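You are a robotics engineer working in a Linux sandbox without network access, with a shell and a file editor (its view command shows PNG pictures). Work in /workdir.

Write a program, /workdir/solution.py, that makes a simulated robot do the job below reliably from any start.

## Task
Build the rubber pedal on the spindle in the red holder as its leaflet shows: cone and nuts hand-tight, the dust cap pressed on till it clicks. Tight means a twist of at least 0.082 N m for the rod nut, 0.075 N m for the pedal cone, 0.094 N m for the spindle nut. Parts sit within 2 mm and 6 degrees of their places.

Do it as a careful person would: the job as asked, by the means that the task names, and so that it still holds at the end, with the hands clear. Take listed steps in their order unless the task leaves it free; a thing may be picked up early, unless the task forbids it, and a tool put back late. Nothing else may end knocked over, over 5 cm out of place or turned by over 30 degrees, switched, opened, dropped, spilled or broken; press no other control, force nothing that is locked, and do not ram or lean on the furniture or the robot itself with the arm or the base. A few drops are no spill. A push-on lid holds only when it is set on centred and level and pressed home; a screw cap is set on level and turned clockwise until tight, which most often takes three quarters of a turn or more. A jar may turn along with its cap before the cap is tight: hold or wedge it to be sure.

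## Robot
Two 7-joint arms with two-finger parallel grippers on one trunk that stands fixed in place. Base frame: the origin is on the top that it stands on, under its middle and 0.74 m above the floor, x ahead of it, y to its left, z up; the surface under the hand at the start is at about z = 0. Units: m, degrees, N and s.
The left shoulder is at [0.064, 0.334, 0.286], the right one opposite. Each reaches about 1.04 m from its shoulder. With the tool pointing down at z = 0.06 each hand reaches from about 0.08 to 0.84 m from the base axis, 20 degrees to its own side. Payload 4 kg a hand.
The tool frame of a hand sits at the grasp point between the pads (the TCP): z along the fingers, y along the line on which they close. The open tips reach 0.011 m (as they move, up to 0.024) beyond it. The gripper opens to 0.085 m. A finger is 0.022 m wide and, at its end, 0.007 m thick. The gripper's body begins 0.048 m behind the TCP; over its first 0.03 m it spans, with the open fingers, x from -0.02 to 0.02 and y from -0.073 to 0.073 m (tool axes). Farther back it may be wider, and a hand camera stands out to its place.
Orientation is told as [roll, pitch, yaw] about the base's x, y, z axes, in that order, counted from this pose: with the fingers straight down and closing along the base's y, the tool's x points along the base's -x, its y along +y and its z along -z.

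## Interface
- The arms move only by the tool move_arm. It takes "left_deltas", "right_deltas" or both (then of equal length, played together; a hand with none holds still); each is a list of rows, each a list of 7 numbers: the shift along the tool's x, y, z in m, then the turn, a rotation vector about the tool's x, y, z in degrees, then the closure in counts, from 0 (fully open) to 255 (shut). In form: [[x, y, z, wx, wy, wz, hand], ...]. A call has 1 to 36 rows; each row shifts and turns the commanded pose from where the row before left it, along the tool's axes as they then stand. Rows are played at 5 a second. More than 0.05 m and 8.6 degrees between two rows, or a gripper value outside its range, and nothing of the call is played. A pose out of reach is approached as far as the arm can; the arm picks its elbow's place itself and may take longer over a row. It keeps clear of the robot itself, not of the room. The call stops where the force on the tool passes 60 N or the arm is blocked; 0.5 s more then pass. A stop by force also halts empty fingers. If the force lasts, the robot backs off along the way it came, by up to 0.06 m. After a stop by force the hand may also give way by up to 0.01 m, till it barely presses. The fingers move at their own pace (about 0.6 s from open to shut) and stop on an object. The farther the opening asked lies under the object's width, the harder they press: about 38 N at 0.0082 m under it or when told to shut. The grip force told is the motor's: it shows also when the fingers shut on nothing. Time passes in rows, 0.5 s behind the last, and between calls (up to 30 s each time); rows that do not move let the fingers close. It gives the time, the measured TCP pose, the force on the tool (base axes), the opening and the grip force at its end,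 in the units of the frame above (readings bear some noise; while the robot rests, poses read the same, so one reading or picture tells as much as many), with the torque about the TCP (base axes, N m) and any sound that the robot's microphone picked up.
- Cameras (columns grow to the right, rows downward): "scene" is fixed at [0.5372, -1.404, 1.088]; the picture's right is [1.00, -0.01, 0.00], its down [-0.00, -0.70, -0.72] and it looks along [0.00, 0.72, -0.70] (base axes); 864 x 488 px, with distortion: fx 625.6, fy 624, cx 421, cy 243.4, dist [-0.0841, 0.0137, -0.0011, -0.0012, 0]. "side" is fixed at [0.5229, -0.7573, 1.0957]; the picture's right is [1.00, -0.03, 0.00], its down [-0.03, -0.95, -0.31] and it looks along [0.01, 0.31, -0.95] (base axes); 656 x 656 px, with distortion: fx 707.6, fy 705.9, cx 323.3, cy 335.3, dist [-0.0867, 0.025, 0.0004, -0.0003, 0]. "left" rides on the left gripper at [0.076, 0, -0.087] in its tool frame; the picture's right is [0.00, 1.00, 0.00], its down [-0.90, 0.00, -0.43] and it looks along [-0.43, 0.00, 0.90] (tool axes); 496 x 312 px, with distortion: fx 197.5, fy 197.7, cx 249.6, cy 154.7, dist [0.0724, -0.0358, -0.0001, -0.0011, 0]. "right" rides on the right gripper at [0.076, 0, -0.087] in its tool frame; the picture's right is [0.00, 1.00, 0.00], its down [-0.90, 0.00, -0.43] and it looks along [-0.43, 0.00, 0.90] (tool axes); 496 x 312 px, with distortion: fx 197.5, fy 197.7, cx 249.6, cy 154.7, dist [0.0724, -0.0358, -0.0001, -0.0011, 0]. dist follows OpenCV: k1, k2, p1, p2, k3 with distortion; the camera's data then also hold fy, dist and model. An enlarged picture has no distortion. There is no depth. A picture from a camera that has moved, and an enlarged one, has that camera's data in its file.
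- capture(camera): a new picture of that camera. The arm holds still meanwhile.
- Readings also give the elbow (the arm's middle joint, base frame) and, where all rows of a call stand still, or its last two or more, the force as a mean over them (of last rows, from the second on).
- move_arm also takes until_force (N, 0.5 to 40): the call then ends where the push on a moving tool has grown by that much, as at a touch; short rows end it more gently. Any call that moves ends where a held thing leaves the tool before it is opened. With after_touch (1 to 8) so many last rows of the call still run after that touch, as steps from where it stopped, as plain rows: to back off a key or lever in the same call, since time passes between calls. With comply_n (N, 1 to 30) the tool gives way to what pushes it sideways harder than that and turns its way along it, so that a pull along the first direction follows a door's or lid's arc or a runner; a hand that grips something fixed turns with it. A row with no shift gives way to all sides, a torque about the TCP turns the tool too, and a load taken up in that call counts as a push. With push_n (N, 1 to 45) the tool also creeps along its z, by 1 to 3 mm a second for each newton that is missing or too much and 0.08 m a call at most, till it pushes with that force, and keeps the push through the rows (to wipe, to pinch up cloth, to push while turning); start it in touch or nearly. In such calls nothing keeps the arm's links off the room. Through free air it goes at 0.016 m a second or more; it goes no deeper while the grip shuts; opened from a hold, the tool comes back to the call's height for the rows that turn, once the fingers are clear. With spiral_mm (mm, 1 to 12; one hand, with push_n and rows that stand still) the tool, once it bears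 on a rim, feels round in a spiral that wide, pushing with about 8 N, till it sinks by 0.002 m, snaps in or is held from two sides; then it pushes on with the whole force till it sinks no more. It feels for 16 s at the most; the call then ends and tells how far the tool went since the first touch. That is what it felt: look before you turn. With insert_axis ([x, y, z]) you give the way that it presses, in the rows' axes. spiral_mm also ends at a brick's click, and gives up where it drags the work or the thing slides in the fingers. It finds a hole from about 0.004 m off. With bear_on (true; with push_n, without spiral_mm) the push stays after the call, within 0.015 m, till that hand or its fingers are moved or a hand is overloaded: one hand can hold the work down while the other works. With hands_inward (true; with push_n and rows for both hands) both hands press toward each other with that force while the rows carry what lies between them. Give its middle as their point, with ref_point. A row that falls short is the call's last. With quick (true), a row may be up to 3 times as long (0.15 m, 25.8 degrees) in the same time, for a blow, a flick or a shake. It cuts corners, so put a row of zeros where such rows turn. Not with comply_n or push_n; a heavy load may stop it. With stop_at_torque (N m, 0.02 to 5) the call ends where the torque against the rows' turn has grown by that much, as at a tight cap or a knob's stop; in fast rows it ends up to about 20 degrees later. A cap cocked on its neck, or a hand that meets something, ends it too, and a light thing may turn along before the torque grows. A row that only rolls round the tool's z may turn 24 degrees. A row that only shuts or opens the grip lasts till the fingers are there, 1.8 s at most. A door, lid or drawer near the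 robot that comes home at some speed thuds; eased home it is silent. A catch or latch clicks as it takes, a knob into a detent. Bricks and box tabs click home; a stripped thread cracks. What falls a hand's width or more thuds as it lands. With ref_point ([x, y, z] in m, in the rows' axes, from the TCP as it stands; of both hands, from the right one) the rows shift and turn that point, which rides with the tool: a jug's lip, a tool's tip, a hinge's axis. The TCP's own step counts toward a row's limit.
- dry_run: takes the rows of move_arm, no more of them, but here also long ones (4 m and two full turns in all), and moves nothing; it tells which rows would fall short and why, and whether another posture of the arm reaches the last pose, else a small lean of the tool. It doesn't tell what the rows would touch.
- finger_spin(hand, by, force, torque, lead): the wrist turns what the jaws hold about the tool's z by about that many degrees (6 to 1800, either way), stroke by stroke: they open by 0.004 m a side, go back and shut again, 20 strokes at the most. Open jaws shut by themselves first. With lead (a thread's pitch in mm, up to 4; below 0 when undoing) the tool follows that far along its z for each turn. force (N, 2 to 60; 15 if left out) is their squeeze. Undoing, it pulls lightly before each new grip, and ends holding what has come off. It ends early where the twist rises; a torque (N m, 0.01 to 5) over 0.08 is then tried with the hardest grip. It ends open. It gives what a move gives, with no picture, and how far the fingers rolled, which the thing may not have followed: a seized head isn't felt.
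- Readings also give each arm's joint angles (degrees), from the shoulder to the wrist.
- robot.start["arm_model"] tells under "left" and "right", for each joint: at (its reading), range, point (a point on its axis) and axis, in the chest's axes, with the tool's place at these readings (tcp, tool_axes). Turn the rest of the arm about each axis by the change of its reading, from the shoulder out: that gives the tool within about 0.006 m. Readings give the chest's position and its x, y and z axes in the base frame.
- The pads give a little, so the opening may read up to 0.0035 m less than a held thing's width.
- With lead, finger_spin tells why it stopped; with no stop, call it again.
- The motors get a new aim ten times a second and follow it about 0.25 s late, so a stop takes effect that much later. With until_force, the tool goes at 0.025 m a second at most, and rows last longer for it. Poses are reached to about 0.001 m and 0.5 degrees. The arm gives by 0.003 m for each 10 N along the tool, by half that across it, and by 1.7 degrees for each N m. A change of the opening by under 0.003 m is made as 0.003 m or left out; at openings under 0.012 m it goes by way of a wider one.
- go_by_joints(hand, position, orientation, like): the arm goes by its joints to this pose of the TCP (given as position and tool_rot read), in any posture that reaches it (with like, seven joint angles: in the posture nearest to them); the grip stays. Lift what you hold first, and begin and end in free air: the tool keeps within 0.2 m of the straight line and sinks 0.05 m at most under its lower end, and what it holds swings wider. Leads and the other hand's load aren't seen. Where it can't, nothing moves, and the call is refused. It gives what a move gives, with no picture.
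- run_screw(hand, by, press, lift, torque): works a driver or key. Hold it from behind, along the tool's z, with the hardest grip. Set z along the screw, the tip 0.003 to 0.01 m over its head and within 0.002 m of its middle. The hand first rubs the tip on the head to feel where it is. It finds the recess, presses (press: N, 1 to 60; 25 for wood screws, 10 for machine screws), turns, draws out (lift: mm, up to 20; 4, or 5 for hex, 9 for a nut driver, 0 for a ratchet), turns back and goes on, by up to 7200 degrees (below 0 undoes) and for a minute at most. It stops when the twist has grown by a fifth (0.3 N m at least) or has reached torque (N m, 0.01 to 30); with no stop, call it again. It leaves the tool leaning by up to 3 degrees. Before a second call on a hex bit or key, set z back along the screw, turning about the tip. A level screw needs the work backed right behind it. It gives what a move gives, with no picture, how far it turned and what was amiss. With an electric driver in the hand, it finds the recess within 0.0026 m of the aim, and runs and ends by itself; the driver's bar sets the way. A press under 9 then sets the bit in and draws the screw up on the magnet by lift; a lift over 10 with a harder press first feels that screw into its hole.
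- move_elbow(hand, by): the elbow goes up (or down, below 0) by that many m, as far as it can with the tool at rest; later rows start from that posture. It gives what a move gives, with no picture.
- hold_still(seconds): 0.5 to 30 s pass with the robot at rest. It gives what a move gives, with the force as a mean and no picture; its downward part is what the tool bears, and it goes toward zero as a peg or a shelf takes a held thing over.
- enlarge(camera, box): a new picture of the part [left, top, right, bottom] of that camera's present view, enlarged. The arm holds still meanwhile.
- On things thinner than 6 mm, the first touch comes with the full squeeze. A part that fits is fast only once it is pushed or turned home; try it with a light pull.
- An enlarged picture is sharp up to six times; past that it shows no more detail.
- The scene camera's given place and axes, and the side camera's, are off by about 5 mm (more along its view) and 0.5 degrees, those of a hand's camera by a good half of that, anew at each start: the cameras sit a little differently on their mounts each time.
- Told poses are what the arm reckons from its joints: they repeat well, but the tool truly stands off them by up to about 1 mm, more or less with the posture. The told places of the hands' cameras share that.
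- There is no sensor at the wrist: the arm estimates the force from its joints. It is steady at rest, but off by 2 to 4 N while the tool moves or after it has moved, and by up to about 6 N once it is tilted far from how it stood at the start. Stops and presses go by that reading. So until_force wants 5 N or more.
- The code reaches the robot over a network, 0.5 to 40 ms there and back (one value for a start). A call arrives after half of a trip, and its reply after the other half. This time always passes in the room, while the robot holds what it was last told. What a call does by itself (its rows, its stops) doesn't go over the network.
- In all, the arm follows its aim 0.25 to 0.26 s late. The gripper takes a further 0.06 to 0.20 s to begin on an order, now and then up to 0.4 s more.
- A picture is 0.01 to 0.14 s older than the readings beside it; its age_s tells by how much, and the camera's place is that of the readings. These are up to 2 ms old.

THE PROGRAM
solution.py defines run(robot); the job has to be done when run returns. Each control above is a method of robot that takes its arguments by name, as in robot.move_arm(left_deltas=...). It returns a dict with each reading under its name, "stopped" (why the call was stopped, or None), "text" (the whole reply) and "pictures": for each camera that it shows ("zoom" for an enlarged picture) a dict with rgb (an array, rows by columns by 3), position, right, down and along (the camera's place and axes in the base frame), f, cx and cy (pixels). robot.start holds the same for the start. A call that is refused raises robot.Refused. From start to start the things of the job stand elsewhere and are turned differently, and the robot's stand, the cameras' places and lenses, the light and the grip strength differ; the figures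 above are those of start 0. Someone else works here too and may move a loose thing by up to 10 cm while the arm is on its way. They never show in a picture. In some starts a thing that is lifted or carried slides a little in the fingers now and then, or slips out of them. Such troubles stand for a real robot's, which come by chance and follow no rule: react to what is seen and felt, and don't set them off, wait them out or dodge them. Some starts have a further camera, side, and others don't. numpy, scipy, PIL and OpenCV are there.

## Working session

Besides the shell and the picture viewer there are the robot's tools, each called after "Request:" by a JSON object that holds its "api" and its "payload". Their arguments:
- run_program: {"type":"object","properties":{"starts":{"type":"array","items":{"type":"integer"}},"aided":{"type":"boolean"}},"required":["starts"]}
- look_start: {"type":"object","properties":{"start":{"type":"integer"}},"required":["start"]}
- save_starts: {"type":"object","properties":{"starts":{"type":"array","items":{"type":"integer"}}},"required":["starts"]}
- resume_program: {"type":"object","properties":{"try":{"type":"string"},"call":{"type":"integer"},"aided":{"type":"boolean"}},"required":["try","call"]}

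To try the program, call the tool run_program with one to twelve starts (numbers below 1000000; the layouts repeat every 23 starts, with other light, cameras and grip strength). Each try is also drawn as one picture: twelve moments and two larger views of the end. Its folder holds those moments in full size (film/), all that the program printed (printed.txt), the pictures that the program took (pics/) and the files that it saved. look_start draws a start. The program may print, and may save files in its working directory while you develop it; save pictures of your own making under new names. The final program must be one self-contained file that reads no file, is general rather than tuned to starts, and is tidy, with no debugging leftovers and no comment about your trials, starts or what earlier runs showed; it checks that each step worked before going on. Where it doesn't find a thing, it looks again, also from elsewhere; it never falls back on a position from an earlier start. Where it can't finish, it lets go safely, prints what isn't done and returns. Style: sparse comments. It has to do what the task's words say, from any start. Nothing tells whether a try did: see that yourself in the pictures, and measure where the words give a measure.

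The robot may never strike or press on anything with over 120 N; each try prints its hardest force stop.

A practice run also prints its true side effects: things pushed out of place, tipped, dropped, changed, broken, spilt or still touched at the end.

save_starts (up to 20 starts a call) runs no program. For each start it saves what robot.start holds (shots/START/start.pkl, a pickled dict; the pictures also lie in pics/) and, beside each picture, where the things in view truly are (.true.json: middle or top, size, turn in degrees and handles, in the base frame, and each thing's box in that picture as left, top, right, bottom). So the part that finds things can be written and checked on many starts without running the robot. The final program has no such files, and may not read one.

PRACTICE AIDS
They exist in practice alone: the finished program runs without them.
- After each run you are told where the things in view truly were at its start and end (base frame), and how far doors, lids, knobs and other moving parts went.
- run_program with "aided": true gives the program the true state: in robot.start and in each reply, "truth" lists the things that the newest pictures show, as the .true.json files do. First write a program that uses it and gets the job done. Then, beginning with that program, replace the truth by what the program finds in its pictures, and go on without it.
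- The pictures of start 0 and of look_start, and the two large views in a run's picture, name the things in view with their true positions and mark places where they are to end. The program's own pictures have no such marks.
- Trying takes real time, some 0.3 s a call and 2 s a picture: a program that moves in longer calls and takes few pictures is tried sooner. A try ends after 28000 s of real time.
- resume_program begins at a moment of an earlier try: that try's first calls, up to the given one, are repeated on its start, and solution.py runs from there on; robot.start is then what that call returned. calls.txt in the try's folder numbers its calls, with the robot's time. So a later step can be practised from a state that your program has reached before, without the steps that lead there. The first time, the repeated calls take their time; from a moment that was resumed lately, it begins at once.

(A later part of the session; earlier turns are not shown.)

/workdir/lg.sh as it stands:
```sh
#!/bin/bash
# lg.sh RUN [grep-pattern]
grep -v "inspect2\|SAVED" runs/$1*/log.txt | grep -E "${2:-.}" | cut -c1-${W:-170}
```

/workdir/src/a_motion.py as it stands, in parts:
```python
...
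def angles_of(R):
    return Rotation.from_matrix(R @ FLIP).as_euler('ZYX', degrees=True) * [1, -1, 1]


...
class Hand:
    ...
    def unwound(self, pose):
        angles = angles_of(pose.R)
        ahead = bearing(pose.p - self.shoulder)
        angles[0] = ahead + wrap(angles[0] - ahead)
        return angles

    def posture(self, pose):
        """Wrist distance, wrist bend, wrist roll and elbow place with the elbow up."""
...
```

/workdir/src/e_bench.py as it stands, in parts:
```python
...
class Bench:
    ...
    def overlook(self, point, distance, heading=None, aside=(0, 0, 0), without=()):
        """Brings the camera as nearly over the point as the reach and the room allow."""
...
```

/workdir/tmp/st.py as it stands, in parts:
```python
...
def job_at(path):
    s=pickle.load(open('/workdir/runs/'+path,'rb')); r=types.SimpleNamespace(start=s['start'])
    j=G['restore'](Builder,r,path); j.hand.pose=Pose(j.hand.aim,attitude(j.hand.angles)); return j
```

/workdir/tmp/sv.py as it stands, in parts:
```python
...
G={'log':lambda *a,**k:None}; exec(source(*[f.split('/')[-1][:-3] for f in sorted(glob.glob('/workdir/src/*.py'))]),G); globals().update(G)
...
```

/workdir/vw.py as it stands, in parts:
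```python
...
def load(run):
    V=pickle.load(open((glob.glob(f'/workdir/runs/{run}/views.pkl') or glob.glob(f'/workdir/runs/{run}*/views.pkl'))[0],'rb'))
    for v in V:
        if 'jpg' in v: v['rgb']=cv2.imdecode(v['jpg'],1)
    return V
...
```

Request:
{"api": "run_program", "payload": {"starts": [13,14,16,17,19,2,10,12,5,6,15,18], "aided": true}}

```text
start 13: the program ran to its end; ended at 1596 s after 758 calls; force stops 0; side effects: none; picture: runs/030_start13/film.png
truly, at the start (base frame, m): dust seal middle [0.321, -0.236, 0.021], turned -37.0 degrees; pedal ball race middle [0.354, -0.261, 0.021], turned -37.0 degrees; inner plate middle [0.472, -0.112, 0.043], turned 135.0 degrees; pedal barrel middle [0.494, -0.265, 0.033], turned -16.0 degrees; tread block middle [0.553, -0.522, 0.033], turned -7.0 degrees; tread block middle [0.579, -0.362, 0.033], turned -127.0 degrees; pedal reflector middle [0.734, -0.387, 0.031], turned -66.0 degrees; pedal reflector middle [0.755, -0.433, 0.031], turned -66.0 degrees; outer plate middle [0.828, -0.492, 0.014], turned -34.0 degrees; race cup middle [0.883, -0.443, 0.005], turned 50.0 degrees; pedal ball race middle [0.388, -0.287, 0.021], turned -37.0 degrees; brass washer middle [0.421, -0.313, 0.02], turned -37.0 degrees; rod nut middle [0.524, -0.317, 0.004], turned -35.0 degrees; rod nut middle [0.615, -0.576, 0.004], turned -166.0 degrees; pedal cone middle [0.808, -0.368, 0.007], turned 45.0 degrees; spindle nut middle [0.566, -0.479, 0.004], turned -133.0 degrees
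truly, at the end (base frame, m): dust seal middle [0.658, -0.318, 0.032], turned 158.0 degrees; pedal ball race middle [0.658, -0.318, 0.036], turned -157.0 degrees; inner plate middle [0.658, -0.318, 0.077], turned 135.0 degrees; pedal barrel middle [0.658, -0.318, 0.074], turned -45.0 degrees; tread block middle [0.637, -0.297, 0.074], turned 136.0 degrees; tread block middle [0.678, -0.339, 0.074], turned -44.0 degrees; pedal reflector middle [0.683, -0.344, 0.081], turned -45.0 degrees; pedal reflector middle [0.632, -0.292, 0.081], turned -44.0 degrees; outer plate middle [0.658, -0.318, 0.108], turned -45.0 degrees; race cup middle [0.658, -0.318, 0.112], turned 34.0 degrees; pedal ball race middle [0.657, -0.318, 0.114], turned -53.0 degrees; brass washer middle [0.658, -0.318, 0.129], turned -43.0 degrees; rod nut middle [0.678, -0.339, 0.114], turned -59.0 degrees; rod nut middle [0.637, -0.298, 0.114], turned -169.0 degrees; pedal cone middle [0.658, -0.318, 0.121], turned 45.0 degrees; spindle nut middle [0.658, -0.318, 0.133], turned -125.0 degrees
TROUBLE 9 the rod nut has been moved
ALL DONE

start 14: the program ran to its end; ended at 590 s after 433 calls; force stops 0; side effects: none; picture: runs/030_start14/film.png
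truly, at the start (base frame, m): dust seal middle [0.343, -0.261, 0.021], turned -45.0 degrees; pedal ball race middle [0.373, -0.291, 0.021], turned -45.0 degrees; inner plate middle [0.548, -0.273, 0.043], turned -48.0 degrees; pedal barrel middle [0.475, -0.112, 0.033], turned 134.0 degrees; tread block middle [0.505, -0.305, 0.033], turned -67.0 degrees; tread block middle [0.452, -0.23, 0.033], turned 93.0 degrees; pedal reflector middle [0.785, -0.322, 0.031], turned -39.0 degrees; pedal reflector middle [0.824, -0.353, 0.031], turned -39.0 degrees; outer plate middle [0.936, -0.426, 0.014], turned -13.0 degrees; race cup middle [0.666, -0.611, 0.005], turned -132.0 degrees; pedal ball race middle [0.403, -0.32, 0.021], turned -45.0 degrees; brass washer middle [0.433, -0.35, 0.02], turned -45.0 degrees; rod nut middle [0.656, -0.438, 0.004], turned 72.0 degrees; rod nut middle [0.638, -0.538, 0.004], turned -77.0 degrees; pedal cone middle [0.699, -0.251, 0.007], turned 61.0 degrees; spindle nut middle [0.876, -0.57, 0.004], turned 130.0 degrees
truly, at the end (base frame, m): dust seal middle [0.658, -0.318, 0.032], turned -15.0 degrees; pedal ball race middle [0.657, -0.318, 0.036], turned -1.0 degrees; inner plate middle [0.657, -0.318, 0.077], turned -45.0 degrees; pedal barrel middle [0.657, -0.318, 0.074], turned 88.0 degrees; tread block middle [0.637, -0.297, 0.074], turned 135.0 degrees; tread block middle [0.678, -0.339, 0.074], turned -44.0 degrees; pedal reflector middle [0.683, -0.343, 0.081], turned -44.0 degrees; pedal reflector middle [0.631, -0.292, 0.081], turned -45.0 degrees; outer plate middle [0.936, -0.426, 0.014], turned -13.0 degrees; race cup middle [0.666, -0.611, 0.005], turned -132.0 degrees; pedal ball race middle [0.403, -0.32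, 0.021], turned -45.0 degrees; brass washer middle [0.433, -0.35, 0.02], turned -45.0 degrees; rod nut middle [0.656, -0.438, 0.004], turned 72.0 degrees; rod nut middle [0.638, -0.538, 0.004], turned -77.0 degrees; pedal cone middle [0.699, -0.251, 0.007], turned 61.0 degrees; spindle nut middle [0.876, -0.57, 0.004], turned 130.0 degrees
TROUBLE 8 a pose is out of reach
TROUBLE 8 a pose is out of reach
TROUBLE 8 a pose is out of reach
TROUBLE 8 a pose is out of reach
TROUBLE 8 a pose is out of reach
TROUBLE 8 a pose is out of reach
GAVE UP 8 a pose is out of reach
CRASH Trouble('a pose is out of reach')

start 16: the program ran to its end; ended at 1582 s after 727 calls; force stops 0; side effects: none; picture: runs/030_start16/film.png
truly, at the start (base frame, m): dust seal middle [0.324, -0.244, 0.021], turned -40.0 degrees; pedal ball race middle [0.356, -0.271, 0.021], turned -40.0 degrees; inner plate middle [0.564, -0.238, 0.043], turned 174.0 degrees; pedal barrel middle [0.673, -0.199, 0.033], turned 39.0 degrees; tread block middle [0.448, -0.194, 0.033], turned 83.0 degrees; tread block middle [0.608, -0.415, 0.033], turned 141.0 degrees; pedal reflector middle [0.776, -0.303, 0.031], turned -42.0 degrees; pedal reflector middle [0.814, -0.336, 0.031], turned -42.0 degrees; outer plate middle [0.811, -0.482, 0.014], turned -65.0 degrees; race cup middle [0.678, -0.536, 0.005], turned 144.0 degrees; pedal ball race middle [0.388, -0.298, 0.021], turned -40.0 degrees; brass washer middle [0.421, -0.325, 0.02], turned -40.0 degrees; rod nut middle [0.522, -0.453, 0.004], turned -20.0 degrees; rod nut middle [0.7, -0.588, 0.004], turned 2.0 degrees; pedal cone middle [0.741, -0.425, 0.007], turned -46.0 degrees; spindle nut middle [0.475, -0.424, 0.004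], turned 37.0 degrees
truly, at the end (base frame, m): dust seal middle [0.658, -0.318, 0.032], turned 157.0 degrees; pedal ball race middle [0.658, -0.318, 0.036], turned 20.0 degrees; inner plate middle [0.658, -0.318, 0.077], turned 134.0 degrees; pedal barrel middle [0.658, -0.318, 0.074], turned 8.0 degrees; tread block middle [0.678, -0.339, 0.074], turned -46.0 degrees; tread block middle [0.637, -0.297, 0.074], turned 133.0 degrees; pedal reflector middle [0.684, -0.344, 0.081], turned -46.0 degrees; pedal reflector middle [0.632, -0.292, 0.081], turned -47.0 degrees; outer plate middle [0.658, -0.318, 0.108], turned -46.0 degrees; race cup middle [0.658, -0.318, 0.112], turned 159.0 degrees; pedal ball race middle [0.658, -0.318, 0.114], turned -39.0 degrees; brass washer middle [0.658, -0.318, 0.129], turned -41.0 degrees; rod nut middle [0.678, -0.339, 0.114], turned -76.0 degrees; rod nut middle [0.637, -0.297, 0.114], turned -10.0 degrees; pedal cone middle [0.658, -0.318, 0.121], turned -35.0 degrees; spindle nut middle [0.658, -0.318, 0.133], turned 38.0 degrees
ALL DONE

start 17: the program ran to its end; ended at 1574 s after 722 calls; force stops 0; side effects: none; picture: runs/030_start17/film.png
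truly, at the start (base frame, m): dust seal middle [0.371, -0.277, 0.021], turned -47.0 degrees; pedal ball race middle [0.4, -0.308, 0.021], turned -47.0 degrees; inner plate middle [0.545, -0.416, 0.043], turned -174.0 degrees; pedal barrel middle [0.568, -0.148, 0.033], turned 96.0 degrees; tread block middle [0.501, -0.22, 0.033], turned -151.0 degrees; tread block middle [0.47, -0.159, 0.033], turned 104.0 degrees; pedal reflector middle [0.778, -0.35, 0.031], turned -36.0 degrees; pedal reflector middle [0.819, -0.38, 0.031], turned -36.0 degrees; outer plate middle [0.805, -0.475, 0.014], turned -31.0 degrees; race cup middle [0.699, -0.451, 0.005], turned 125.0 degrees; pedal ball race middle [0.428, -0.339, 0.021], turned -47.0 degrees; brass washer middle [0.457, -0.37, 0.02], turned -47.0 degrees; rod nut middle [0.832, -0.58, 0.004], turned 62.0 degrees; rod nut middle [0.617, -0.547, 0.004], turned -119.0 degrees; pedal cone middle [0.941, -0.426, 0.007], turned -99.0 degrees; spindle nut middle [0.69, -0.62, 0.004], turned -165.0 degrees
truly, at the end (base frame, m): dust seal middle [0.658, -0.318, 0.032], turned 159.0 degrees; pedal ball race middle [0.658, -0.318, 0.036], turned -160.0 degrees; inner plate middle [0.658, -0.318, 0.077], turned -45.0 degrees; pedal barrel middle [0.658, -0.318, 0.074], turned 67.0 degrees; tread block middle [0.637, -0.298, 0.074], turned 135.0 degrees; tread block middle [0.679, -0.339, 0.074], turned -45.0 degrees; pedal reflector middle [0.684, -0.344, 0.081], turned -46.0 degrees; pedal reflector middle [0.632, -0.293, 0.081], turned -45.0 degrees; outer plate middle [0.658, -0.318, 0.108], turned -45.0 degrees; race cup middle [0.658, -0.318, 0.112], turned 95.0 degrees; pedal ball race middle [0.658, -0.318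, 0.114], turned -48.0 degrees; brass washer middle [0.658, -0.318, 0.129], turned -47.0 degrees; rod nut middle [0.637, -0.298, 0.114], turned 50.0 degrees; rod nut middle [0.678, -0.339, 0.114], turned -119.0 degrees; pedal cone middle [0.658, -0.318, 0.121], turned -103.0 degrees; spindle nut middle [0.658, -0.318, 0.133], turned -133.0 degrees
ALL DONE

start 19: the program ran to its end; ended at 1753 s after 815 calls; force stops 0; side effects: none; picture: runs/030_start19/film.png
truly, at the start (base frame, m): dust seal middle [0.33, -0.232, 0.021], turned -46.0 degrees; pedal ball race middle [0.359, -0.262, 0.021], turned -46.0 degrees; inner plate middle [0.599, -0.195, 0.043], turned -143.0 degrees; pedal barrel middle [0.548, -0.375, 0.033], turned -64.0 degrees; tread block middle [0.607, -0.469, 0.033], turned 134.0 degrees; tread block middle [0.597, -0.058, 0.033], turned -61.0 degrees; pedal reflector middle [0.739, -0.462, 0.031], turned -16.0 degrees; pedal reflector middle [0.787, -0.476, 0.031], turned -16.0 degrees; outer plate middle [0.888, -0.503, 0.014], turned -56.0 degrees; race cup middle [0.681, -0.562, 0.005], turned -99.0 degrees; pedal ball race middle [0.387, -0.293, 0.021], turned -46.0 degrees; brass washer middle [0.416, -0.323, 0.02], turned -46.0 degrees; rod nut middle [0.495, -0.43, 0.004], turned 48.0 degrees; rod nut middle [0.786, -0.596, 0.004], turned 170.0 degrees; pedal cone middle [0.716, -0.266, 0.007], turned -62.0 degrees; spindle nut middle [0.572, -0.312, 0.004], turned 104.0 degrees
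truly, at the end (base frame, m): dust seal middle [0.658, -0.318, 0.032], turned 147.0 degrees; pedal ball race middle [0.658, -0.318, 0.036], turned 12.0 degrees; inner plate middle [0.658, -0.318, 0.077], turned -46.0 degrees; pedal barrel middle [0.658, -0.319, 0.074], turned -64.0 degrees; tread block middle [0.678, -0.339, 0.074], turned -48.0 degrees; tread block middle [0.637, -0.298, 0.074], turned 135.0 degrees; pedal reflector middle [0.683, -0.345, 0.081], turned -48.0 degrees; pedal reflector middle [0.631, -0.292, 0.081], turned -45.0 degrees; outer plate middle [0.658, -0.318, 0.109], turned -46.0 degrees; race cup middle [0.658, -0.318, 0.112], turned -96.0 degrees; pedal ball race middle [0.658, -0.318, 0.114], turned -46.0 degrees; brass washer middle [0.658, -0.318, 0.129], turned -65.0 degrees; rod nut middle [0.678, -0.339, 0.114], turned 84.0 degrees; rod nut middle [0.637, -0.297, 0.114], turned -180.0 degrees; pedal cone middle [0.658, -0.318, 0.121], turned -62.0 degrees; spindle nut middle [0.658, -0.318, 0.133], turned 55.0 degrees
TROUBLE 5 a move was stopped: stopped in row 8 (right hand): the held thing left the tool; the commanded pose is now the
ALL DONE

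start 2: the program ran to its end; ended at 1069 s after 551 calls; force stops 0; side effects: none; picture: runs/030_start2/film.png
truly, at the start (base frame, m): dust seal middle [0.411, -0.263, 0.021], turned -50.0 degrees; pedal ball race middle [0.438, -0.295, 0.021], turned -50.0 degrees; inner plate middle [0.712, -0.455, 0.043], turned 42.0 degrees; pedal barrel middle [0.59, -0.508, 0.033], turned -18.0 degrees; tread block middle [0.533, -0.418, 0.033], turned 98.0 degrees; tread block middle [0.604, -0.115, 0.033], turned 137.0 degrees; pedal reflector middle [0.77, -0.33, 0.031], turned -72.0 degrees; pedal reflector middle [0.785, -0.377, 0.031], turned -72.0 degrees; outer plate middle [0.918, -0.447, 0.014], turned -59.0 degrees; race cup middle [1.012, -0.367, 0.005], turned 37.0 degrees; pedal ball race middle [0.465, -0.327, 0.021], turned -50.0 degrees; brass washer middle [0.492, -0.36, 0.02], turned -50.0 degrees; rod nut middle [0.629, -0.411, 0.004], turned 131.0 degrees; rod nut middle [0.759, -0.531, 0.004], turned 128.0 degrees; pedal cone middle [0.55, -0.179, 0.007], turned 74.0 degrees; spindle nut middle [0.606, -0.549, 0.004], turned -180.0 degrees
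truly, at the end (base frame, m): dust seal middle [0.658, -0.318, 0.032], turned -31.0 degrees; pedal ball race middle [0.658, -0.318, 0.036], turned 1.0 degrees; inner plate middle [0.657, -0.318, 0.077], turned 134.0 degrees; pedal barrel middle [0.658, -0.318, 0.074], turned -24.0 degrees; tread block middle [0.678, -0.339, 0.074], turned -47.0 degrees; tread block middle [0.636, -0.297, 0.074], turned 133.0 degrees; pedal reflector middle [0.683, -0.344, 0.081], turned -47.0 degrees; pedal reflector middle [0.631, -0.292, 0.081], turned -47.0 degrees; outer plate middle [0.657, -0.318, 0.109], turned -47.0 degrees; race cup middle [1.012, -0.367, 0.005], turned 37.0 degrees; pedal ball race middle [0.465, -0.327, 0.021], turned -50.0 degrees; brass washer middle [0.492, -0.36, 0.02], turned -50.0 degrees; rod nut middle [0.677, -0.339, 0.114], turned 125.0 degrees; rod nut middle [0.637, -0.297, 0.114], turned 98.0 degrees; pedal cone middle [0.55, -0.179, 0.007], turned 74.0 degrees; spindle nut middle [0.606, -0.549, 0.004], turned -180.0 degrees
TROUBLE 10 the rod nut has been moved
TROUBLE 11 the race cup cannot be reached
TROUBLE 11 the race cup cannot be reached
TROUBLE 11 the race cup cannot be reached
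TROUBLE 11 the race cup cannot be reached
TROUBLE 11 the race cup cannot be reached
TROUBLE 11 the race cup cannot be reached
GAVE UP 11 the race cup cannot be reached

start 10: the program ran to its end; ended at 1045 s after 859 calls; force stops 0; side effects: none; picture: runs/030_start10/film.png
truly, at the start (base frame, m): dust seal middle [0.449, -0.184, 0.021], turned -61.0 degrees; pedal ball race middle [0.47, -0.221, 0.021], turned -61.0 degrees; inner plate middle [0.632, -0.426, 0.043], turned -59.0 degrees; pedal barrel middle [0.508, -0.087, 0.033], turned -157.0 degrees; tread block middle [0.705, -0.219, 0.033], turned -10.0 degrees; tread block middle [0.545, -0.192, 0.033], turned 44.0 degrees; pedal reflector middle [0.739, -0.295, 0.031], turned -48.0 degrees; pedal reflector middle [0.773, -0.332, 0.031], turned -48.0 degrees; outer plate middle [0.904, -0.505, 0.014], turned -26.0 degrees; race cup middle [0.743, -0.552, 0.005], turned -88.0 degrees; pedal ball race middle [0.49, -0.257, 0.021], turned -61.0 degrees; brass washer middle [0.511, -0.294, 0.02], turned -61.0 degrees; rod nut middle [0.746, -0.381, 0.004], turned 159.0 degrees; rod nut middle [0.48, -0.425, 0.004], turned 105.0 degrees; pedal cone middle [0.957, -0.478, 0.007], turned 123.0 degrees; spindle nut middle [0.44, -0.299, 0.004], turned 91.0 degrees
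truly, at the end (base frame, m): dust seal middle [0.657, -0.319, 0.032], turned -61.0 degrees; pedal ball race middle [0.658, -0.319, 0.036], turned -30.0 degrees; inner plate middle [0.66, -0.305, 0.083], turned 138.0 degrees; pedal barrel middle [0.657, -0.318, 0.086], turned -13.0 degrees; tread block middle [0.682, -0.325, 0.086], turned -8.0 degrees; tread block middle [0.638, -0.287, 0.074], turned 143.0 degrees; pedal reflector middle [0.632, -0.279, 0.079], turned 144.0 degrees; pedal reflector middle [0.69, -0.323, 0.092], turned 172.0 degrees; outer plate middle [0.661, -0.294, 0.112], turned 138.0 degrees; race cup middle [0.743, -0.552, 0.005], turned -88.0 degrees; pedal ball race middle [0.49, -0.257, 0.021], turned -61.0 degrees; brass washer middle [0.511, -0.294, 0.02], turned -61.0 degrees; rod nut middle [0.555, -0.425, 0.006], turned 84.0 degrees; rod nut middle [0.641, -0.273, 0.112], turned -147.0 degrees; pedal cone middle [0.957, -0.478, 0.007], turned 123.0 degrees; spindle nut middle [0.44, -0.299, 0.004], turned 91.0 degrees
TROUBLE 10 a move was stopped: stopped in row 10 (right hand): the held thing left the tool; the commanded pose is now th
TROUBLE 10 a move was stopped: stopped in row 19 (right hand): the arm was blocked (hand on something outside); the comma
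TROUBLE 10 the rod nut is not at its seat
TROUBLE 10 the rod nut is not at its seat
TROUBLE 10 the rod nut was not found again
TROUBLE 10 the rod nut was not found again
GAVE UP 10 the rod nut was not found again

start 12: the program ran to its end; ended at 1598 s after 720 calls; force stops 0; side effects: none; picture: runs/030_start12/film.png
truly, at the start (base frame, m): dust seal middle [0.435, -0.324, 0.021], turned -45.0 degrees; pedal ball race middle [0.465, -0.353, 0.021], turned -45.0 degrees; inner plate middle [0.547, -0.155, 0.043], turned -81.0 degrees; pedal barrel middle [0.395, -0.241, 0.033], turned -61.0 degrees; tread block middle [0.469, -0.208, 0.033], turned 76.0 degrees; tread block middle [0.687, -0.172, 0.033], turned 151.0 degrees; pedal reflector middle [0.812, -0.326, 0.031], turned -39.0 degrees; pedal reflector middle [0.851, -0.358, 0.031], turned -39.0 degrees; outer plate middle [0.72, -0.456, 0.014], turned -53.0 degrees; race cup middle [0.613, -0.423, 0.005], turned -171.0 degrees; pedal ball race middle [0.495, -0.383, 0.021], turned -45.0 degrees; brass washer middle [0.525, -0.412, 0.02], turned -45.0 degrees; rod nut middle [0.729, -0.542, 0.004], turned 15.0 degrees; rod nut middle [0.774, -0.396, 0.004], turned -12.0 degrees; pedal cone middle [0.59, -0.26, 0.007], turned -171.0 degrees; spindle nut middle [0.598, -0.466, 0.004], turned 48.0 degrees
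truly, at the end (base frame, m): dust seal middle [0.658, -0.318, 0.032], turned -23.0 degrees; pedal ball race middle [0.658, -0.318, 0.036], turned 34.0 degrees; inner plate middle [0.658, -0.318, 0.077], turned -46.0 degrees; pedal barrel middle [0.658, -0.318, 0.074], turned -78.0 degrees; tread block middle [0.678, -0.34, 0.074], turned -48.0 degrees; tread block middle [0.637, -0.297, 0.074], turned 132.0 degrees; pedal reflector middle [0.683, -0.345, 0.081], turned -48.0 degrees; pedal reflector middle [0.632, -0.292, 0.081], turned -47.0 degrees; outer plate middle [0.657, -0.318, 0.108], turned -47.0 degrees; race cup middle [0.658, -0.318, 0.112], turned -170.0 degrees; pedal ball race middle [0.658, -0.318, 0.114], turned -44.0 degrees; brass washer middle [0.658, -0.319, 0.129], turned -30.0 degrees; rod nut middle [0.678, -0.339, 0.114], turned -20.0 degrees; rod nut middle [0.638, -0.297, 0.114], turned -79.0 degrees; pedal cone middle [0.658, -0.318, 0.121], turned -167.0 degrees; spindle nut middle [0.658, -0.318, 0.133], turned 84.0 degrees
ALL DONE

start 5: the program ran to its end; ended at 1416 s after 723 calls; force stops 0; side effects: none; picture: runs/030_start5/film.png
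truly, at the start (base frame, m): dust seal middle [0.39, -0.269, 0.021], turned -44.0 degrees; pedal ball race middle [0.421, -0.298, 0.021], turned -44.0 degrees; inner plate middle [0.544, -0.083, 0.043], turned 68.0 degrees; pedal barrel middle [0.555, -0.433, 0.033], turned -150.0 degrees; tread block middle [0.514, -0.298, 0.033], turned -46.0 degrees; tread block middle [0.57, 0.046, 0.033], turned -160.0 degrees; pedal reflector middle [0.771, -0.397, 0.031], turned -43.0 degrees; pedal reflector middle [0.807, -0.431, 0.031], turned -43.0 degrees; outer plate middle [0.858, -0.505, 0.014], turned -49.0 degrees; race cup middle [0.745, -0.34, 0.005], turned -64.0 degrees; pedal ball race middle [0.451, -0.327, 0.021], turned -44.0 degrees; brass washer middle [0.481, -0.357, 0.02], turned -44.0 degrees; rod nut middle [0.686, -0.217, 0.004], turned -97.0 degrees; rod nut middle [0.626, -0.551, 0.004], turned 135.0 degrees; pedal cone middle [0.612, -0.219, 0.007], turned -6.0 degrees; spindle nut middle [0.684, -0.522, 0.004], turned -77.0 degrees
truly, at the end (base frame, m): dust seal middle [0.658, -0.318, 0.032], turned -20.0 degrees; pedal ball race middle [0.658, -0.318, 0.036], turned 10.0 degrees; inner plate middle [0.657, -0.318, 0.077], turned 134.0 degrees; pedal barrel middle [0.658, -0.318, 0.074], turned -137.0 degrees; tread block middle [0.678, -0.34, 0.074], turned -45.0 degrees; tread block middle [0.637, -0.297, 0.074], turned 135.0 degrees; pedal reflector middle [0.683, -0.346, 0.081], turned -46.0 degrees; pedal reflector middle [0.632, -0.292, 0.081], turned -45.0 degrees; outer plate middle [0.657, -0.319, 0.109], turned -46.0 degrees; race cup middle [0.658, -0.319, 0.112], turned -38.0 degrees; pedal ball race middle [0.658, -0.318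, 0.115], turned 107.0 degrees; brass washer middle [0.529, -0.231, 0.001], turned -66.0 degrees; rod nut middle [0.637, -0.298, 0.114], turned -120.0 degrees; rod nut middle [0.677, -0.34, 0.114], turned 109.0 degrees; pedal cone middle [0.658, -0.318, 0.121], turned 149.0 degrees; spindle nut middle [0.684, -0.522, 0.004], turned -77.0 degrees
TROUBLE 14 a move was stopped: stopped in row 10 (right hand): the held thing left the tool; the commanded pose is now th
TROUBLE 14 the brass washer was not gripped
TROUBLE 14 the brass washer was not gripped
TROUBLE 14 the brass washer was not gripped
solution.py:991: RuntimeWarning: divide by zero encountered in scalar divide
  x, back = depth / (2 * s) - 11, depth / (2 * c)
solution.py:995: RuntimeWarning: invalid value encountered in matmul
  return Pose(kind.pinch * UP - R @ [x, 0, tip_reach(width) - back], R).inverse()
solution.py:87: RuntimeWarning: invalid value encountered in matmul
  return Pose(-self.R.T @ self.p, self.R.T)
TROUBLE 14 the brass washer was not gripped
TROUBLE 14 the brass washer was not gripped
GAVE UP 14 the brass washer was not gripped

start 6: the program ran to its end; ended at 1604 s after 728 calls; force stops 0; side effects: none; picture: runs/030_start6/film.png
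truly, at the start (base frame, m): dust seal middle [0.385, -0.257, 0.021], turned -22.0 degrees; pedal ball race middle [0.424, -0.272, 0.021], turned -22.0 degrees; inner plate middle [0.649, -0.29, 0.043], turned -5.0 degrees; pedal barrel middle [0.632, -0.213, 0.033], turned 135.0 degrees; tread block middle [0.567, -0.21, 0.033], turned -137.0 degrees; tread block middle [0.613, -0.461, 0.033], turned 45.0 degrees; pedal reflector middle [0.768, -0.45, 0.031], turned -40.0 degrees; pedal reflector middle [0.807, -0.482, 0.031], turned -40.0 degrees; outer plate middle [0.903, -0.532, 0.014], turned -46.0 degrees; race cup middle [0.819, -0.6, 0.005], turned -12.0 degrees; pedal ball race middle [0.463, -0.288, 0.021], turned -22.0 degrees; brass washer middle [0.501, -0.304, 0.02], turned -22.0 degrees; rod nut middle [0.412, -0.437, 0.004], turned -142.0 degrees; rod nut middle [0.735, -0.345, 0.004], turned 33.0 degrees; pedal cone middle [0.721, -0.505, 0.007], turned -132.0 degrees; spindle nut middle [0.571, -0.423, 0.004], turned -136.0 degrees
truly, at the end (base frame, m): dust seal middle [0.658, -0.389, 0.032], turned -176.0 degrees; pedal ball race middle [0.658, -0.389, 0.036], turned 4.0 degrees; inner plate middle [0.657, -0.389, 0.077], turned -45.0 degrees; pedal barrel middle [0.657, -0.389, 0.074], turned 120.0 degrees; tread block middle [0.678, -0.409, 0.074], turned -44.0 degrees; tread block middle [0.637, -0.368, 0.074], turned 136.0 degrees; pedal reflector middle [0.684, -0.414, 0.081], turned -44.0 degrees; pedal reflector middle [0.631, -0.362, 0.081], turned -44.0 degrees; outer plate middle [0.657, -0.389, 0.109], turned -44.0 degrees; race cup middle [0.657, -0.389, 0.112], turned -12.0 degrees; pedal ball race middle [0.657, -0.389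, 0.114], turned -26.0 degrees; brass washer middle [0.658, -0.389, 0.129], turned -38.0 degrees; rod nut middle [0.677, -0.41, 0.114], turned 168.0 degrees; rod nut middle [0.636, -0.369, 0.114], turned 97.0 degrees; pedal cone middle [0.658, -0.389, 0.121], turned -117.0 degrees; spindle nut middle [0.658, -0.389, 0.133], turned 114.0 degrees
ALL DONE

start 15: the program ran to its end; ended at 1398 s after 2239 calls; force stops 0; side effects: none; picture: runs/030_start15/film.png
truly, at the start (base frame, m): dust seal middle [0.484, -0.222, 0.021], turned -50.0 degrees; pedal ball race middle [0.511, -0.254, 0.021], turned -50.0 degrees; inner plate middle [0.595, -0.186, 0.043], turned -91.0 degrees; pedal barrel middle [0.623, -0.044, 0.033], turned -169.0 degrees; tread block middle [0.689, -0.079, 0.033], turned -59.0 degrees; tread block middle [0.749, -0.438, 0.033], turned 155.0 degrees; pedal reflector middle [0.787, -0.491, 0.031], turned -19.0 degrees; pedal reflector middle [0.834, -0.507, 0.031], turned -19.0 degrees; outer plate middle [0.862, -0.423, 0.014], turned -47.0 degrees; race cup middle [0.588, -0.415, 0.005], turned -167.0 degrees; pedal ball race middle [0.538, -0.286, 0.021], turned -50.0 degrees; brass washer middle [0.565, -0.318, 0.02], turned -50.0 degrees; rod nut middle [0.62, -0.448, 0.004], turned -80.0 degrees; rod nut middle [0.717, -0.516, 0.004], turned 126.0 degrees; pedal cone middle [0.744, -0.565, 0.007], turned -155.0 degrees; spindle nut middle [0.547, -0.47, 0.004], turned 154.0 degrees
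truly, at the end (base frame, m): dust seal middle [0.693, -0.353, 0.032], turned -50.0 degrees; pedal ball race middle [0.693, -0.354, 0.036], turned -5.0 degrees; inner plate middle [0.693, -0.354, 0.077], turned -44.0 degrees; pedal barrel middle [0.693, -0.354, 0.074], turned 163.0 degrees; tread block middle [0.715, -0.375, 0.074], turned -46.0 degrees; tread block middle [0.672, -0.334, 0.074], turned 136.0 degrees; pedal reflector middle [0.72, -0.38, 0.081], turned -46.0 degrees; pedal reflector middle [0.667, -0.329, 0.081], turned -44.0 degrees; outer plate middle [0.693, -0.354, 0.109], turned -44.0 degrees; race cup middle [0.588, -0.415, 0.005], turned -167.0 degrees; pedal ball race middle [0.538, -0.286, 0.021], turned -50.0 degrees; brass washer middle [0.565, -0.318, 0.02], turned -50.0 degrees; rod nut middle [0.584, -0.415, 0.009], turned -141.0 degrees; rod nut middle [0.717, -0.516, 0.004], turned 126.0 degrees; pedal cone middle [0.744, -0.565, 0.007], turned -155.0 degrees; spindle nut middle [0.547, -0.47, 0.004], turned 154.0 degrees
TROUBLE 9 a move was stopped: stopped in row 4 (right hand): the held thing left the tool; the commanded pose is now the
TROUBLE 9 the rod nut was not found again
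TROUBLE 9 the rod nut was not found again
TROUBLE 9 the rod nut was not found again
TROUBLE 9 the rod nut was not found again
TROUBLE 9 a pose is out of reach
GAVE UP 9 a pose is out of reach

start 18: the program ran to its end; ended at 1698 s after 803 calls; force stops 0; side effects: none; picture: runs/030_start18/film.png
truly, at the start (base frame, m): dust seal middle [0.327, -0.237, 0.021], turned -51.0 degrees; pedal ball race middle [0.353, -0.27, 0.021], turned -51.0 degrees; inner plate middle [0.627, -0.17, 0.043], turned 49.0 degrees; pedal barrel middle [0.418, -0.112, 0.033], turned -41.0 degrees; tread block middle [0.528, -0.383, 0.033], turned -157.0 degrees; tread block middle [0.473, -0.414, 0.033], turned 172.0 degrees; pedal reflector middle [0.742, -0.41, 0.031], turned -17.0 degrees; pedal reflector middle [0.79, -0.425, 0.031], turned -17.0 degrees; outer plate middle [0.868, -0.474, 0.014], turned -39.0 degrees; race cup middle [0.766, -0.259, 0.005], turned -27.0 degrees; pedal ball race middle [0.379, -0.303, 0.021], turned -51.0 degrees; brass washer middle [0.406, -0.336, 0.02], turned -51.0 degrees; rod nut middle [0.8, -0.682, 0.004], turned -138.0 degrees; rod nut middle [0.55, -0.246, 0.004], turned -143.0 degrees; pedal cone middle [0.704, -0.193, 0.007], turned 82.0 degrees; spindle nut middle [0.656, -0.455, 0.004], turned 156.0 degrees
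truly, at the end (base frame, m): dust seal middle [0.658, -0.318, 0.032], turned 98.0 degrees; inner plate middle [0.658, -0.318, 0.077], turned 134.0 degrees; pedal barrel middle [0.658, -0.319, 0.074], turned -74.0 degrees; tread block middle [0.638, -0.297, 0.074], turned 135.0 degrees; tread block middle [0.678, -0.339, 0.074], turned -47.0 degrees; pedal reflector middle [0.683, -0.344, 0.081], turned -47.0 degrees; pedal reflector middle [0.632, -0.292, 0.081], turned -45.0 degrees; outer plate middle [0.657, -0.318, 0.108], turned -46.0 degrees; race cup middle [0.658, -0.318, 0.112], turned -27.0 degrees; pedal ball race middle [0.658, -0.318, 0.114], turned -57.0 degrees; brass washer middle [0.658, -0.318, 0.129], turned -42.0 degrees; rod nut middle [0.637, -0.297, 0.114], turned -112.0 degrees; rod nut middle [0.678, -0.339, 0.114], turned 150.0 degrees; pedal cone middle [0.658, -0.318, 0.121], turned 82.0 degrees; spindle nut middle [0.658, -0.318, 0.133], turned 128.0 degrees; pedal dust cap middle [0.658, -0.318, 0.128], turned 165.0 degrees
TROUBLE 0 a move was stopped: stopped in row 30 (right hand): the held thing left the tool; the commanded pose is now th
TROUBLE 16 the dust cap does not go on
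ALL DONE
```

```bash
cd /workdir; W=200 ./lg.sh 030_start14 | sed -n '/STEP 8/,$p' | head -30; echo; W=200 ./lg.sh 030_start10 | sed -n '/STEP 10/,$p' | head -50
```

```text
[366] === STEP 8 outer plate
[372] TROUBLE 8 a pose is out of reach
[382] TROUBLE 8 a pose is out of reach
[392] TROUBLE 8 a pose is out of reach
[402] TROUBLE 8 a pose is out of reach
[412] TROUBLE 8 a pose is out of reach
[422] TROUBLE 8 a pose is out of reach
[423] GAVE UP 8 a pose is out of reach
[433] CRASH Traceback (most recent call last):
  File "solution.py", line 1635, in run
    job.withdraw(); world(job); save(job,'end')
    ~~~~~~~~~~~~^^
  File "solution.py", line 1521, in withdraw
    self.hand.move(self.space().raised(self.hand.pose.moved(40 * inward), 260.))
    ~~~~~~~~~~~~~~^^^^^^^^^^^^^^^^^^^^^^^^^^^^^^^^^^^^^^^^^^^^^^^^^^^^^^^^^^^^^^
  File "solution.py", line 191, in move
    raise Trouble('a pose is out of reach')
<run_path>.Trouble: a pose is out of reach

[430] === STEP 10 rod nut
[432] sight rod nut [ 746.51 -380.61    0.18] -18.61 0.77 0.93 #120
[432] grip rod nut 7.49 [11.39 -0.   -0.  ] 11.70 room 9.77
[434] STOPPED move_arm stopped in row 10 (right hand): the held thing left the tool; the commanded pose is now the measured one
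[434] TROUBLE 10 a move was stopped: stopped in row 10 (right hand): the held thing left the tool; the commanded pose is now th
[435]   WORLD inner plate [ 663. -325.  161.] holder [  8.8  -1.6 160.8] yaw -45.00 tilt 13
[435]   WORLD pedal barrel [ 662. -322.  159.] holder [  6.   -0.2 158.8] yaw 150.00 tilt 12
[435]   WORLD tread block [ 643. -305.  165.] holder [-19.4  -1.5 164.8] yaw 136.00 tilt 13
[435]   WORLD tread block [ 684. -345.  151.] holder [ 37.8  -0.9 150.8] yaw -40.00 tilt 14
[435]   WORLD pedal reflector [ 691. -352.  156.] holder [ 47.7  -1.  155.8] yaw -40.00 tilt 14
[435]   WORLD pedal reflector [ 639. -302.  173.] holder [-24.4  -2.2 172.8] yaw -44.00 tilt 14
[435]   WORLD outer plate [ 668. -331.  192.] holder [ 16.6  -2.3 191.8] yaw -46.00 tilt 14
[435]   WORLD rod nut [ 689. -352.  190.] holder [ 46.3  -2.4 189.8] yaw 33.00 tilt 14
[440] sight rod nut [ 746.45 -380.79    0.17] -19.40 0.77 0.93 #121
[440] grip rod nut 7.45 [10.6  0.   0. ] 11.70 room 9.75
[443] hover [ 0.37 -0.1  -0.05] 0.60 #122
[443] both [ 746.51 -380.86   -0.35] -20.17 0.71
[447] at [-0.59 -0.16  0.15]
[448] gap 12.00 20.00 [ 0.8 -0.1  0.8]
[449] held [-1.  -0.1 -0. ] [-0.06  0.01  0.04] 0.54 12.00 | true [-0.37  0.6  -0.35] tilt 0 dyaw -1.1 #123
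[451] held [-0.    0.   -0.04] [-0.05  0.02  0.03] 0.59 12.00 | true [ 0.44  1.01 -1.03] tilt 0 dyaw -1.1 #124
[451] seat [-14.92  -0.02   0.21] 0
[452] STOPPED move_arm stopped in row 19 (right hand): the arm was blocked (hand on something outside); the commanded pose is now the measured one
[452] TROUBLE 10 a move was stopped: stopped in row 19 (right hand): the arm was blocked (hand on something outside); the comma
[453]   WORLD inner plate [ 650. -314.  143.] holder [ -8.1  -3.  142.8] yaw -150.00 tilt 13
[453]   WORLD pedal barrel [ 658. -317.  143.] holder [ -0.4   0.6 142.8] yaw 46.00 tilt 4
[453]   WORLD tread block [ 676. -300.  143.] holder [  0.4  25.3 142.8] yaw 33.00 tilt 13
[453]   WORLD tread block [ 625. -329.  137.] holder [-15.3 -31.2 136.8] yaw -145.00 tilt 13
[453]   WORLD pedal reflector [ 617. -332.  143.] holder [-18.8 -39.  142.8] yaw -147.00 tilt 14
[453]   WORLD pedal reflector [ 681. -295.  150.] holder [  0.4  32.4 149.8] yaw -148.00 tilt 13
[453]   WORLD outer plate [ 644. -310.  175.] holder [-15.2  -4.3 174.8] yaw -150.00 tilt 14
[453]   WORLD rod nut [ 662. -338.  176.] holder [ 17.3 -11.5 175.8] yaw 135.00 tilt 15
[453]   WORLD rod nut [ 619. -323.  177.] holder [-23.8 -31.2 176.8] yaw -73.00 tilt 13
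[455] seat [-14.92  -0.02   0.21] 0
[457] target [-0.36 -2.27 -0.  ] 0.00 0.23 #125
[459] held [-0.   -0.02 -0.04] [-0.07  0.03  0.04] 0.57 12.00 | true [ 0.45  1.03 -0.75] tilt 1 dyaw -1.2 #126
[461] held [ 0.03  0.03 -0.01] [-0.06  0.05  0.05] 0.57 12.00 | true [ 0.25  0.28 -0.92] tilt 1 dyaw -1.2 #127
[461] settled [-0.13 -0.06 15.77]
[462] sink 115.00 -> [-21.27  20.34 114.57] [ 1.7 -1.5  0.1] None
[463] sink 114.00 -> [-21.26  20.38 114.67] [ 1.7 -1.4  0.1] None
[464] HEARD thud
[471] spin 0.00 0 the jaws are shut, and hold nothing [ 0.82  0.7  -0.16] [-0.02  0.13  0.05] 0.00
[477] inspect rod nut [-2.31  1.99 12.69] -25.73 0.20 #128
[477] likeness 0.87
[481] inspect rod nut [-2.24  1.65  0.6 ] -25.74 0.26 #130
[481] likeness 0.45
[485] inspect rod nut [-1.91  1.73 -2.23] -26.25 0.25 #132
[485] likeness 0.03
[485] TROUBLE 10 the rod nut is not at its seat
[486]   WORLD inner plate [ 660. -305.   83.] holder [-7.4 10.5 82.8] yaw 138.00 tilt 21
```

```bash
cd /workdir; W=200 ./lg.sh 030_start10 | sed -n '/STEP 9/,/STEP 10/p' | tail -22; sed -n '415,436p' runs/030_start10/calls.txt | cut -c1-220
```

```text
[382] at [ 0.62 -0.15 -0.12]
[383] gap 12.00 19.60 [-0.5  0.9  2.2]
[384] held [-0.52 -0.06 -0.  ] [-0.01  0.    0.05] 0.50 12.00 | true [-0.61  0.14 -0.38] tilt 0 dyaw -0.0 #111
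[386] held [-0.   -0.05  0.05] [-0.03 -0.04 -0.04] 0.55 12.00 | true [-0.19  0.39 -0.35] tilt 0 dyaw -0.1 #112
[386] seat [-14.61   0.24   0.34] 0
[388] target [-0.31 -0.53 -0.01] 0.00 0.64 #113
[390] held [-0.05  0.05 -0.02] [-0.01  0.04  0.05] 0.61 12.00 | true [ 0.59  0.57 -0.01] tilt 0 dyaw -0.4 #114
[396] held [0.02 0.08 0.04] [ 0.04  0.02 -0.03] 0.61 12.00 | true [-0.13  0.04  0.03] tilt 0 dyaw -0.4 #115
[396] settled [ 0.02 -0.5  15.64]
[397] sink 115.00 -> [ 19.69 -20.63 115.93] [0.1 1.7 0.4] None
[398] sink 114.00 -> [ 20.03 -20.84 115.73] [-0.2  1.3  3.7] None
[405] spin 720.00 5 None [ 0.73 -0.89 -2.94] [-180.09   -0.1    -0.1 ] 19.20
[407] spin 720.00 5 None [ 1.33 -0.79 -3.94] [-180.39    0.1    -1.  ] 19.20
[409] spin 682.00 6 the twist at the wrist rose to the torque asked for [-0.17 -0.69 -5.04] [-120.99   -0.9    -0.2 ] 19.20
[415] inspect rod nut [ 0.56  0.25 -0.69] -0.67 0.71 #116
[415] likeness 0.89
[422] STOPPED move_arm stopped in row 25 (right hand): the torque grew by the amount asked; the commanded pose is now the measured one
[422] tighten 0.14 stopped in row 25 (right hand): the torque grew by the amount asked; the commanded pose is now the measured one [-58.3   -0.28  -0.32] gap 12.00 13.10 23.60 [-0.1 -0.4  0.2]
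[429] inspect rod nut [ 0.21 -0.5  -0.16] 16.28 0.68 #118
[429] likeness 0.94
[430]   WORLD rod nut [ 678. -339.  114.] holder [ 29.3  -0.9 113.8] yaw 31.00 tilt 0
[430] === STEP 10 rod nut
415 745.1 s enlarge
416 746.5 s move_arm
417 751.1 s move_arm
418 752.6 s move_arm
419 754.1 s move_arm
420 755.6 s move_arm
421 756.7 s move_arm
422 762.6 s move_arm
423 763.5 s move_arm
424 765.4 s move_arm
425 766.7 s move_arm
426 767.8 s move_arm
427 767.8 s enlarge
428 770.1 s move_arm
429 770.1 s enlarge
430 770.3 s enlarge
431 773.0 s move_arm
432 773.1 s enlarge
433 775.3 s move_arm
434 777.8 s move_arm
435 777.8 s enlarge
436 778.8 s hold_still
```

```bash
cd /workdir; cat tmp/sv.py; cat > tmp/t41.py <<'EOF'
from tmp.st import *
j=job_at('030_start14/state_8.pkl'); h=j.hand
D=load('030_start14'); print('last q',D[-1]['q'],D[-1]['p'],angles_of(D[-1]['R']))
h.gap=85
def mv(*poses,**k):
    for p in poses: print('  pose',p.p,h.unwound(p),np.array(h.posture(p)[:3]),h.posture(p)[3])
h.move=mv; h.raise_elbow=lambda *a:0
print('now',h.pose.p,h.angles,h.posture(h.pose)[:3])
part=[p for p in j.parts if p.kind is G['OUTER_PLATE']][0]
j.overlook(part.top,185,without=[part])
EOF
./py tmp/t41.py; sed -n '364,384p' runs/030_start14/calls.txt | tr '\n' ';'
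```

```text
from exp.off import *
import json,time,glob
G={'log':lambda *a,**k:None}; exec(source(*[f.split('/')[-1][:-3] for f in sorted(glob.glob('/workdir/src/*.py'))]),G); globals().update(G)
TRUE={'dust seal':SEAL,'pedal ball race':RACE,'inner plate':INNER_PLATE,'pedal barrel':BARREL,'tread block':BLOCK,'pedal reflector':REFLECTOR,'outer plate':OUTER_PLATE,'race cup':CUP,'brass washer':WASHER,'rod nut':ROD_NUT,'pedal cone':CONE,'spindle nut':SPINDLE_NUT}
STARTS=[1,2,3,4,5,6,8,11,15,18]
def data(s,run='022'):
    V=[v for v in views(G,f'{run}_start{s}') if v.label=='pano']; H=Pose(*extra(f'{run}_start{s}')['holder'])
    T=[Part(TRUE[t['name']],Pose([1000*t['centre'][0],1000*t['centre'][1],TRUE[t['name']].rest],about_z(t['yaw']))) for t in json.load(open(f'shots/{s%23}/pics/000_scene.true.json'))['things']]
    return V,H,T
last q [-166.6  -26.7 -161.8   93.1   -9.3   61.5  -48.2] [ 517.  -296.8  201.2] [-55.6  -0.    0.2]
now [ 517.6 -296.1  200.6] [-55.49  -0.     0.  ] (np.float64(510.842277364616), np.float64(60.74106253498564), np.float64(-60.3771114401716))
  pose [ 517.6 -296.1  200.6] [-55.49  -0.     0.  ] [510.84  60.74 -60.38] [ 244.4  -319.47  663.71]
  pose [ 680.22 -357.28  159.6 ] [-30.66   7.5    0.  ] [612.39  61.21 -32.4 ] [ 354.88 -335.94  586.19]
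  pose [ 842.85 -418.46  118.61] [-5.84 15.    0.  ] [718.97  71.64   0.28] [ 451.18 -376.97  436.01]
  pose [ 842.85 -418.46  103.15] [-5.84 15.    0.  ] [716.3   69.3    0.28] [ 452.18 -377.08  433.33]
364 522.5 s move_elbow;365 522.5 s enlarge;366 522.6 s enlarge;367 526.8 s move_arm;368 527.8 s move_elbow;369 528.5 s move_arm;370 529.5 s move_elbow;371 530.2 s move_arm;372 531.2 s move_elbow;373 531.2 s enlarge;374 532.2 s hold_still;375 532.9 s move_arm;376 534.0 s move_arm;377 535.1 s move_arm;378 536.5 s move_elbow;379 537.6 s move_arm;380 538.8 s move_elbow;381 539.5 s move_arm;382 540.5 s move_elbow;383 540.5 s enlarge;384 541.5 s hold_still;
```

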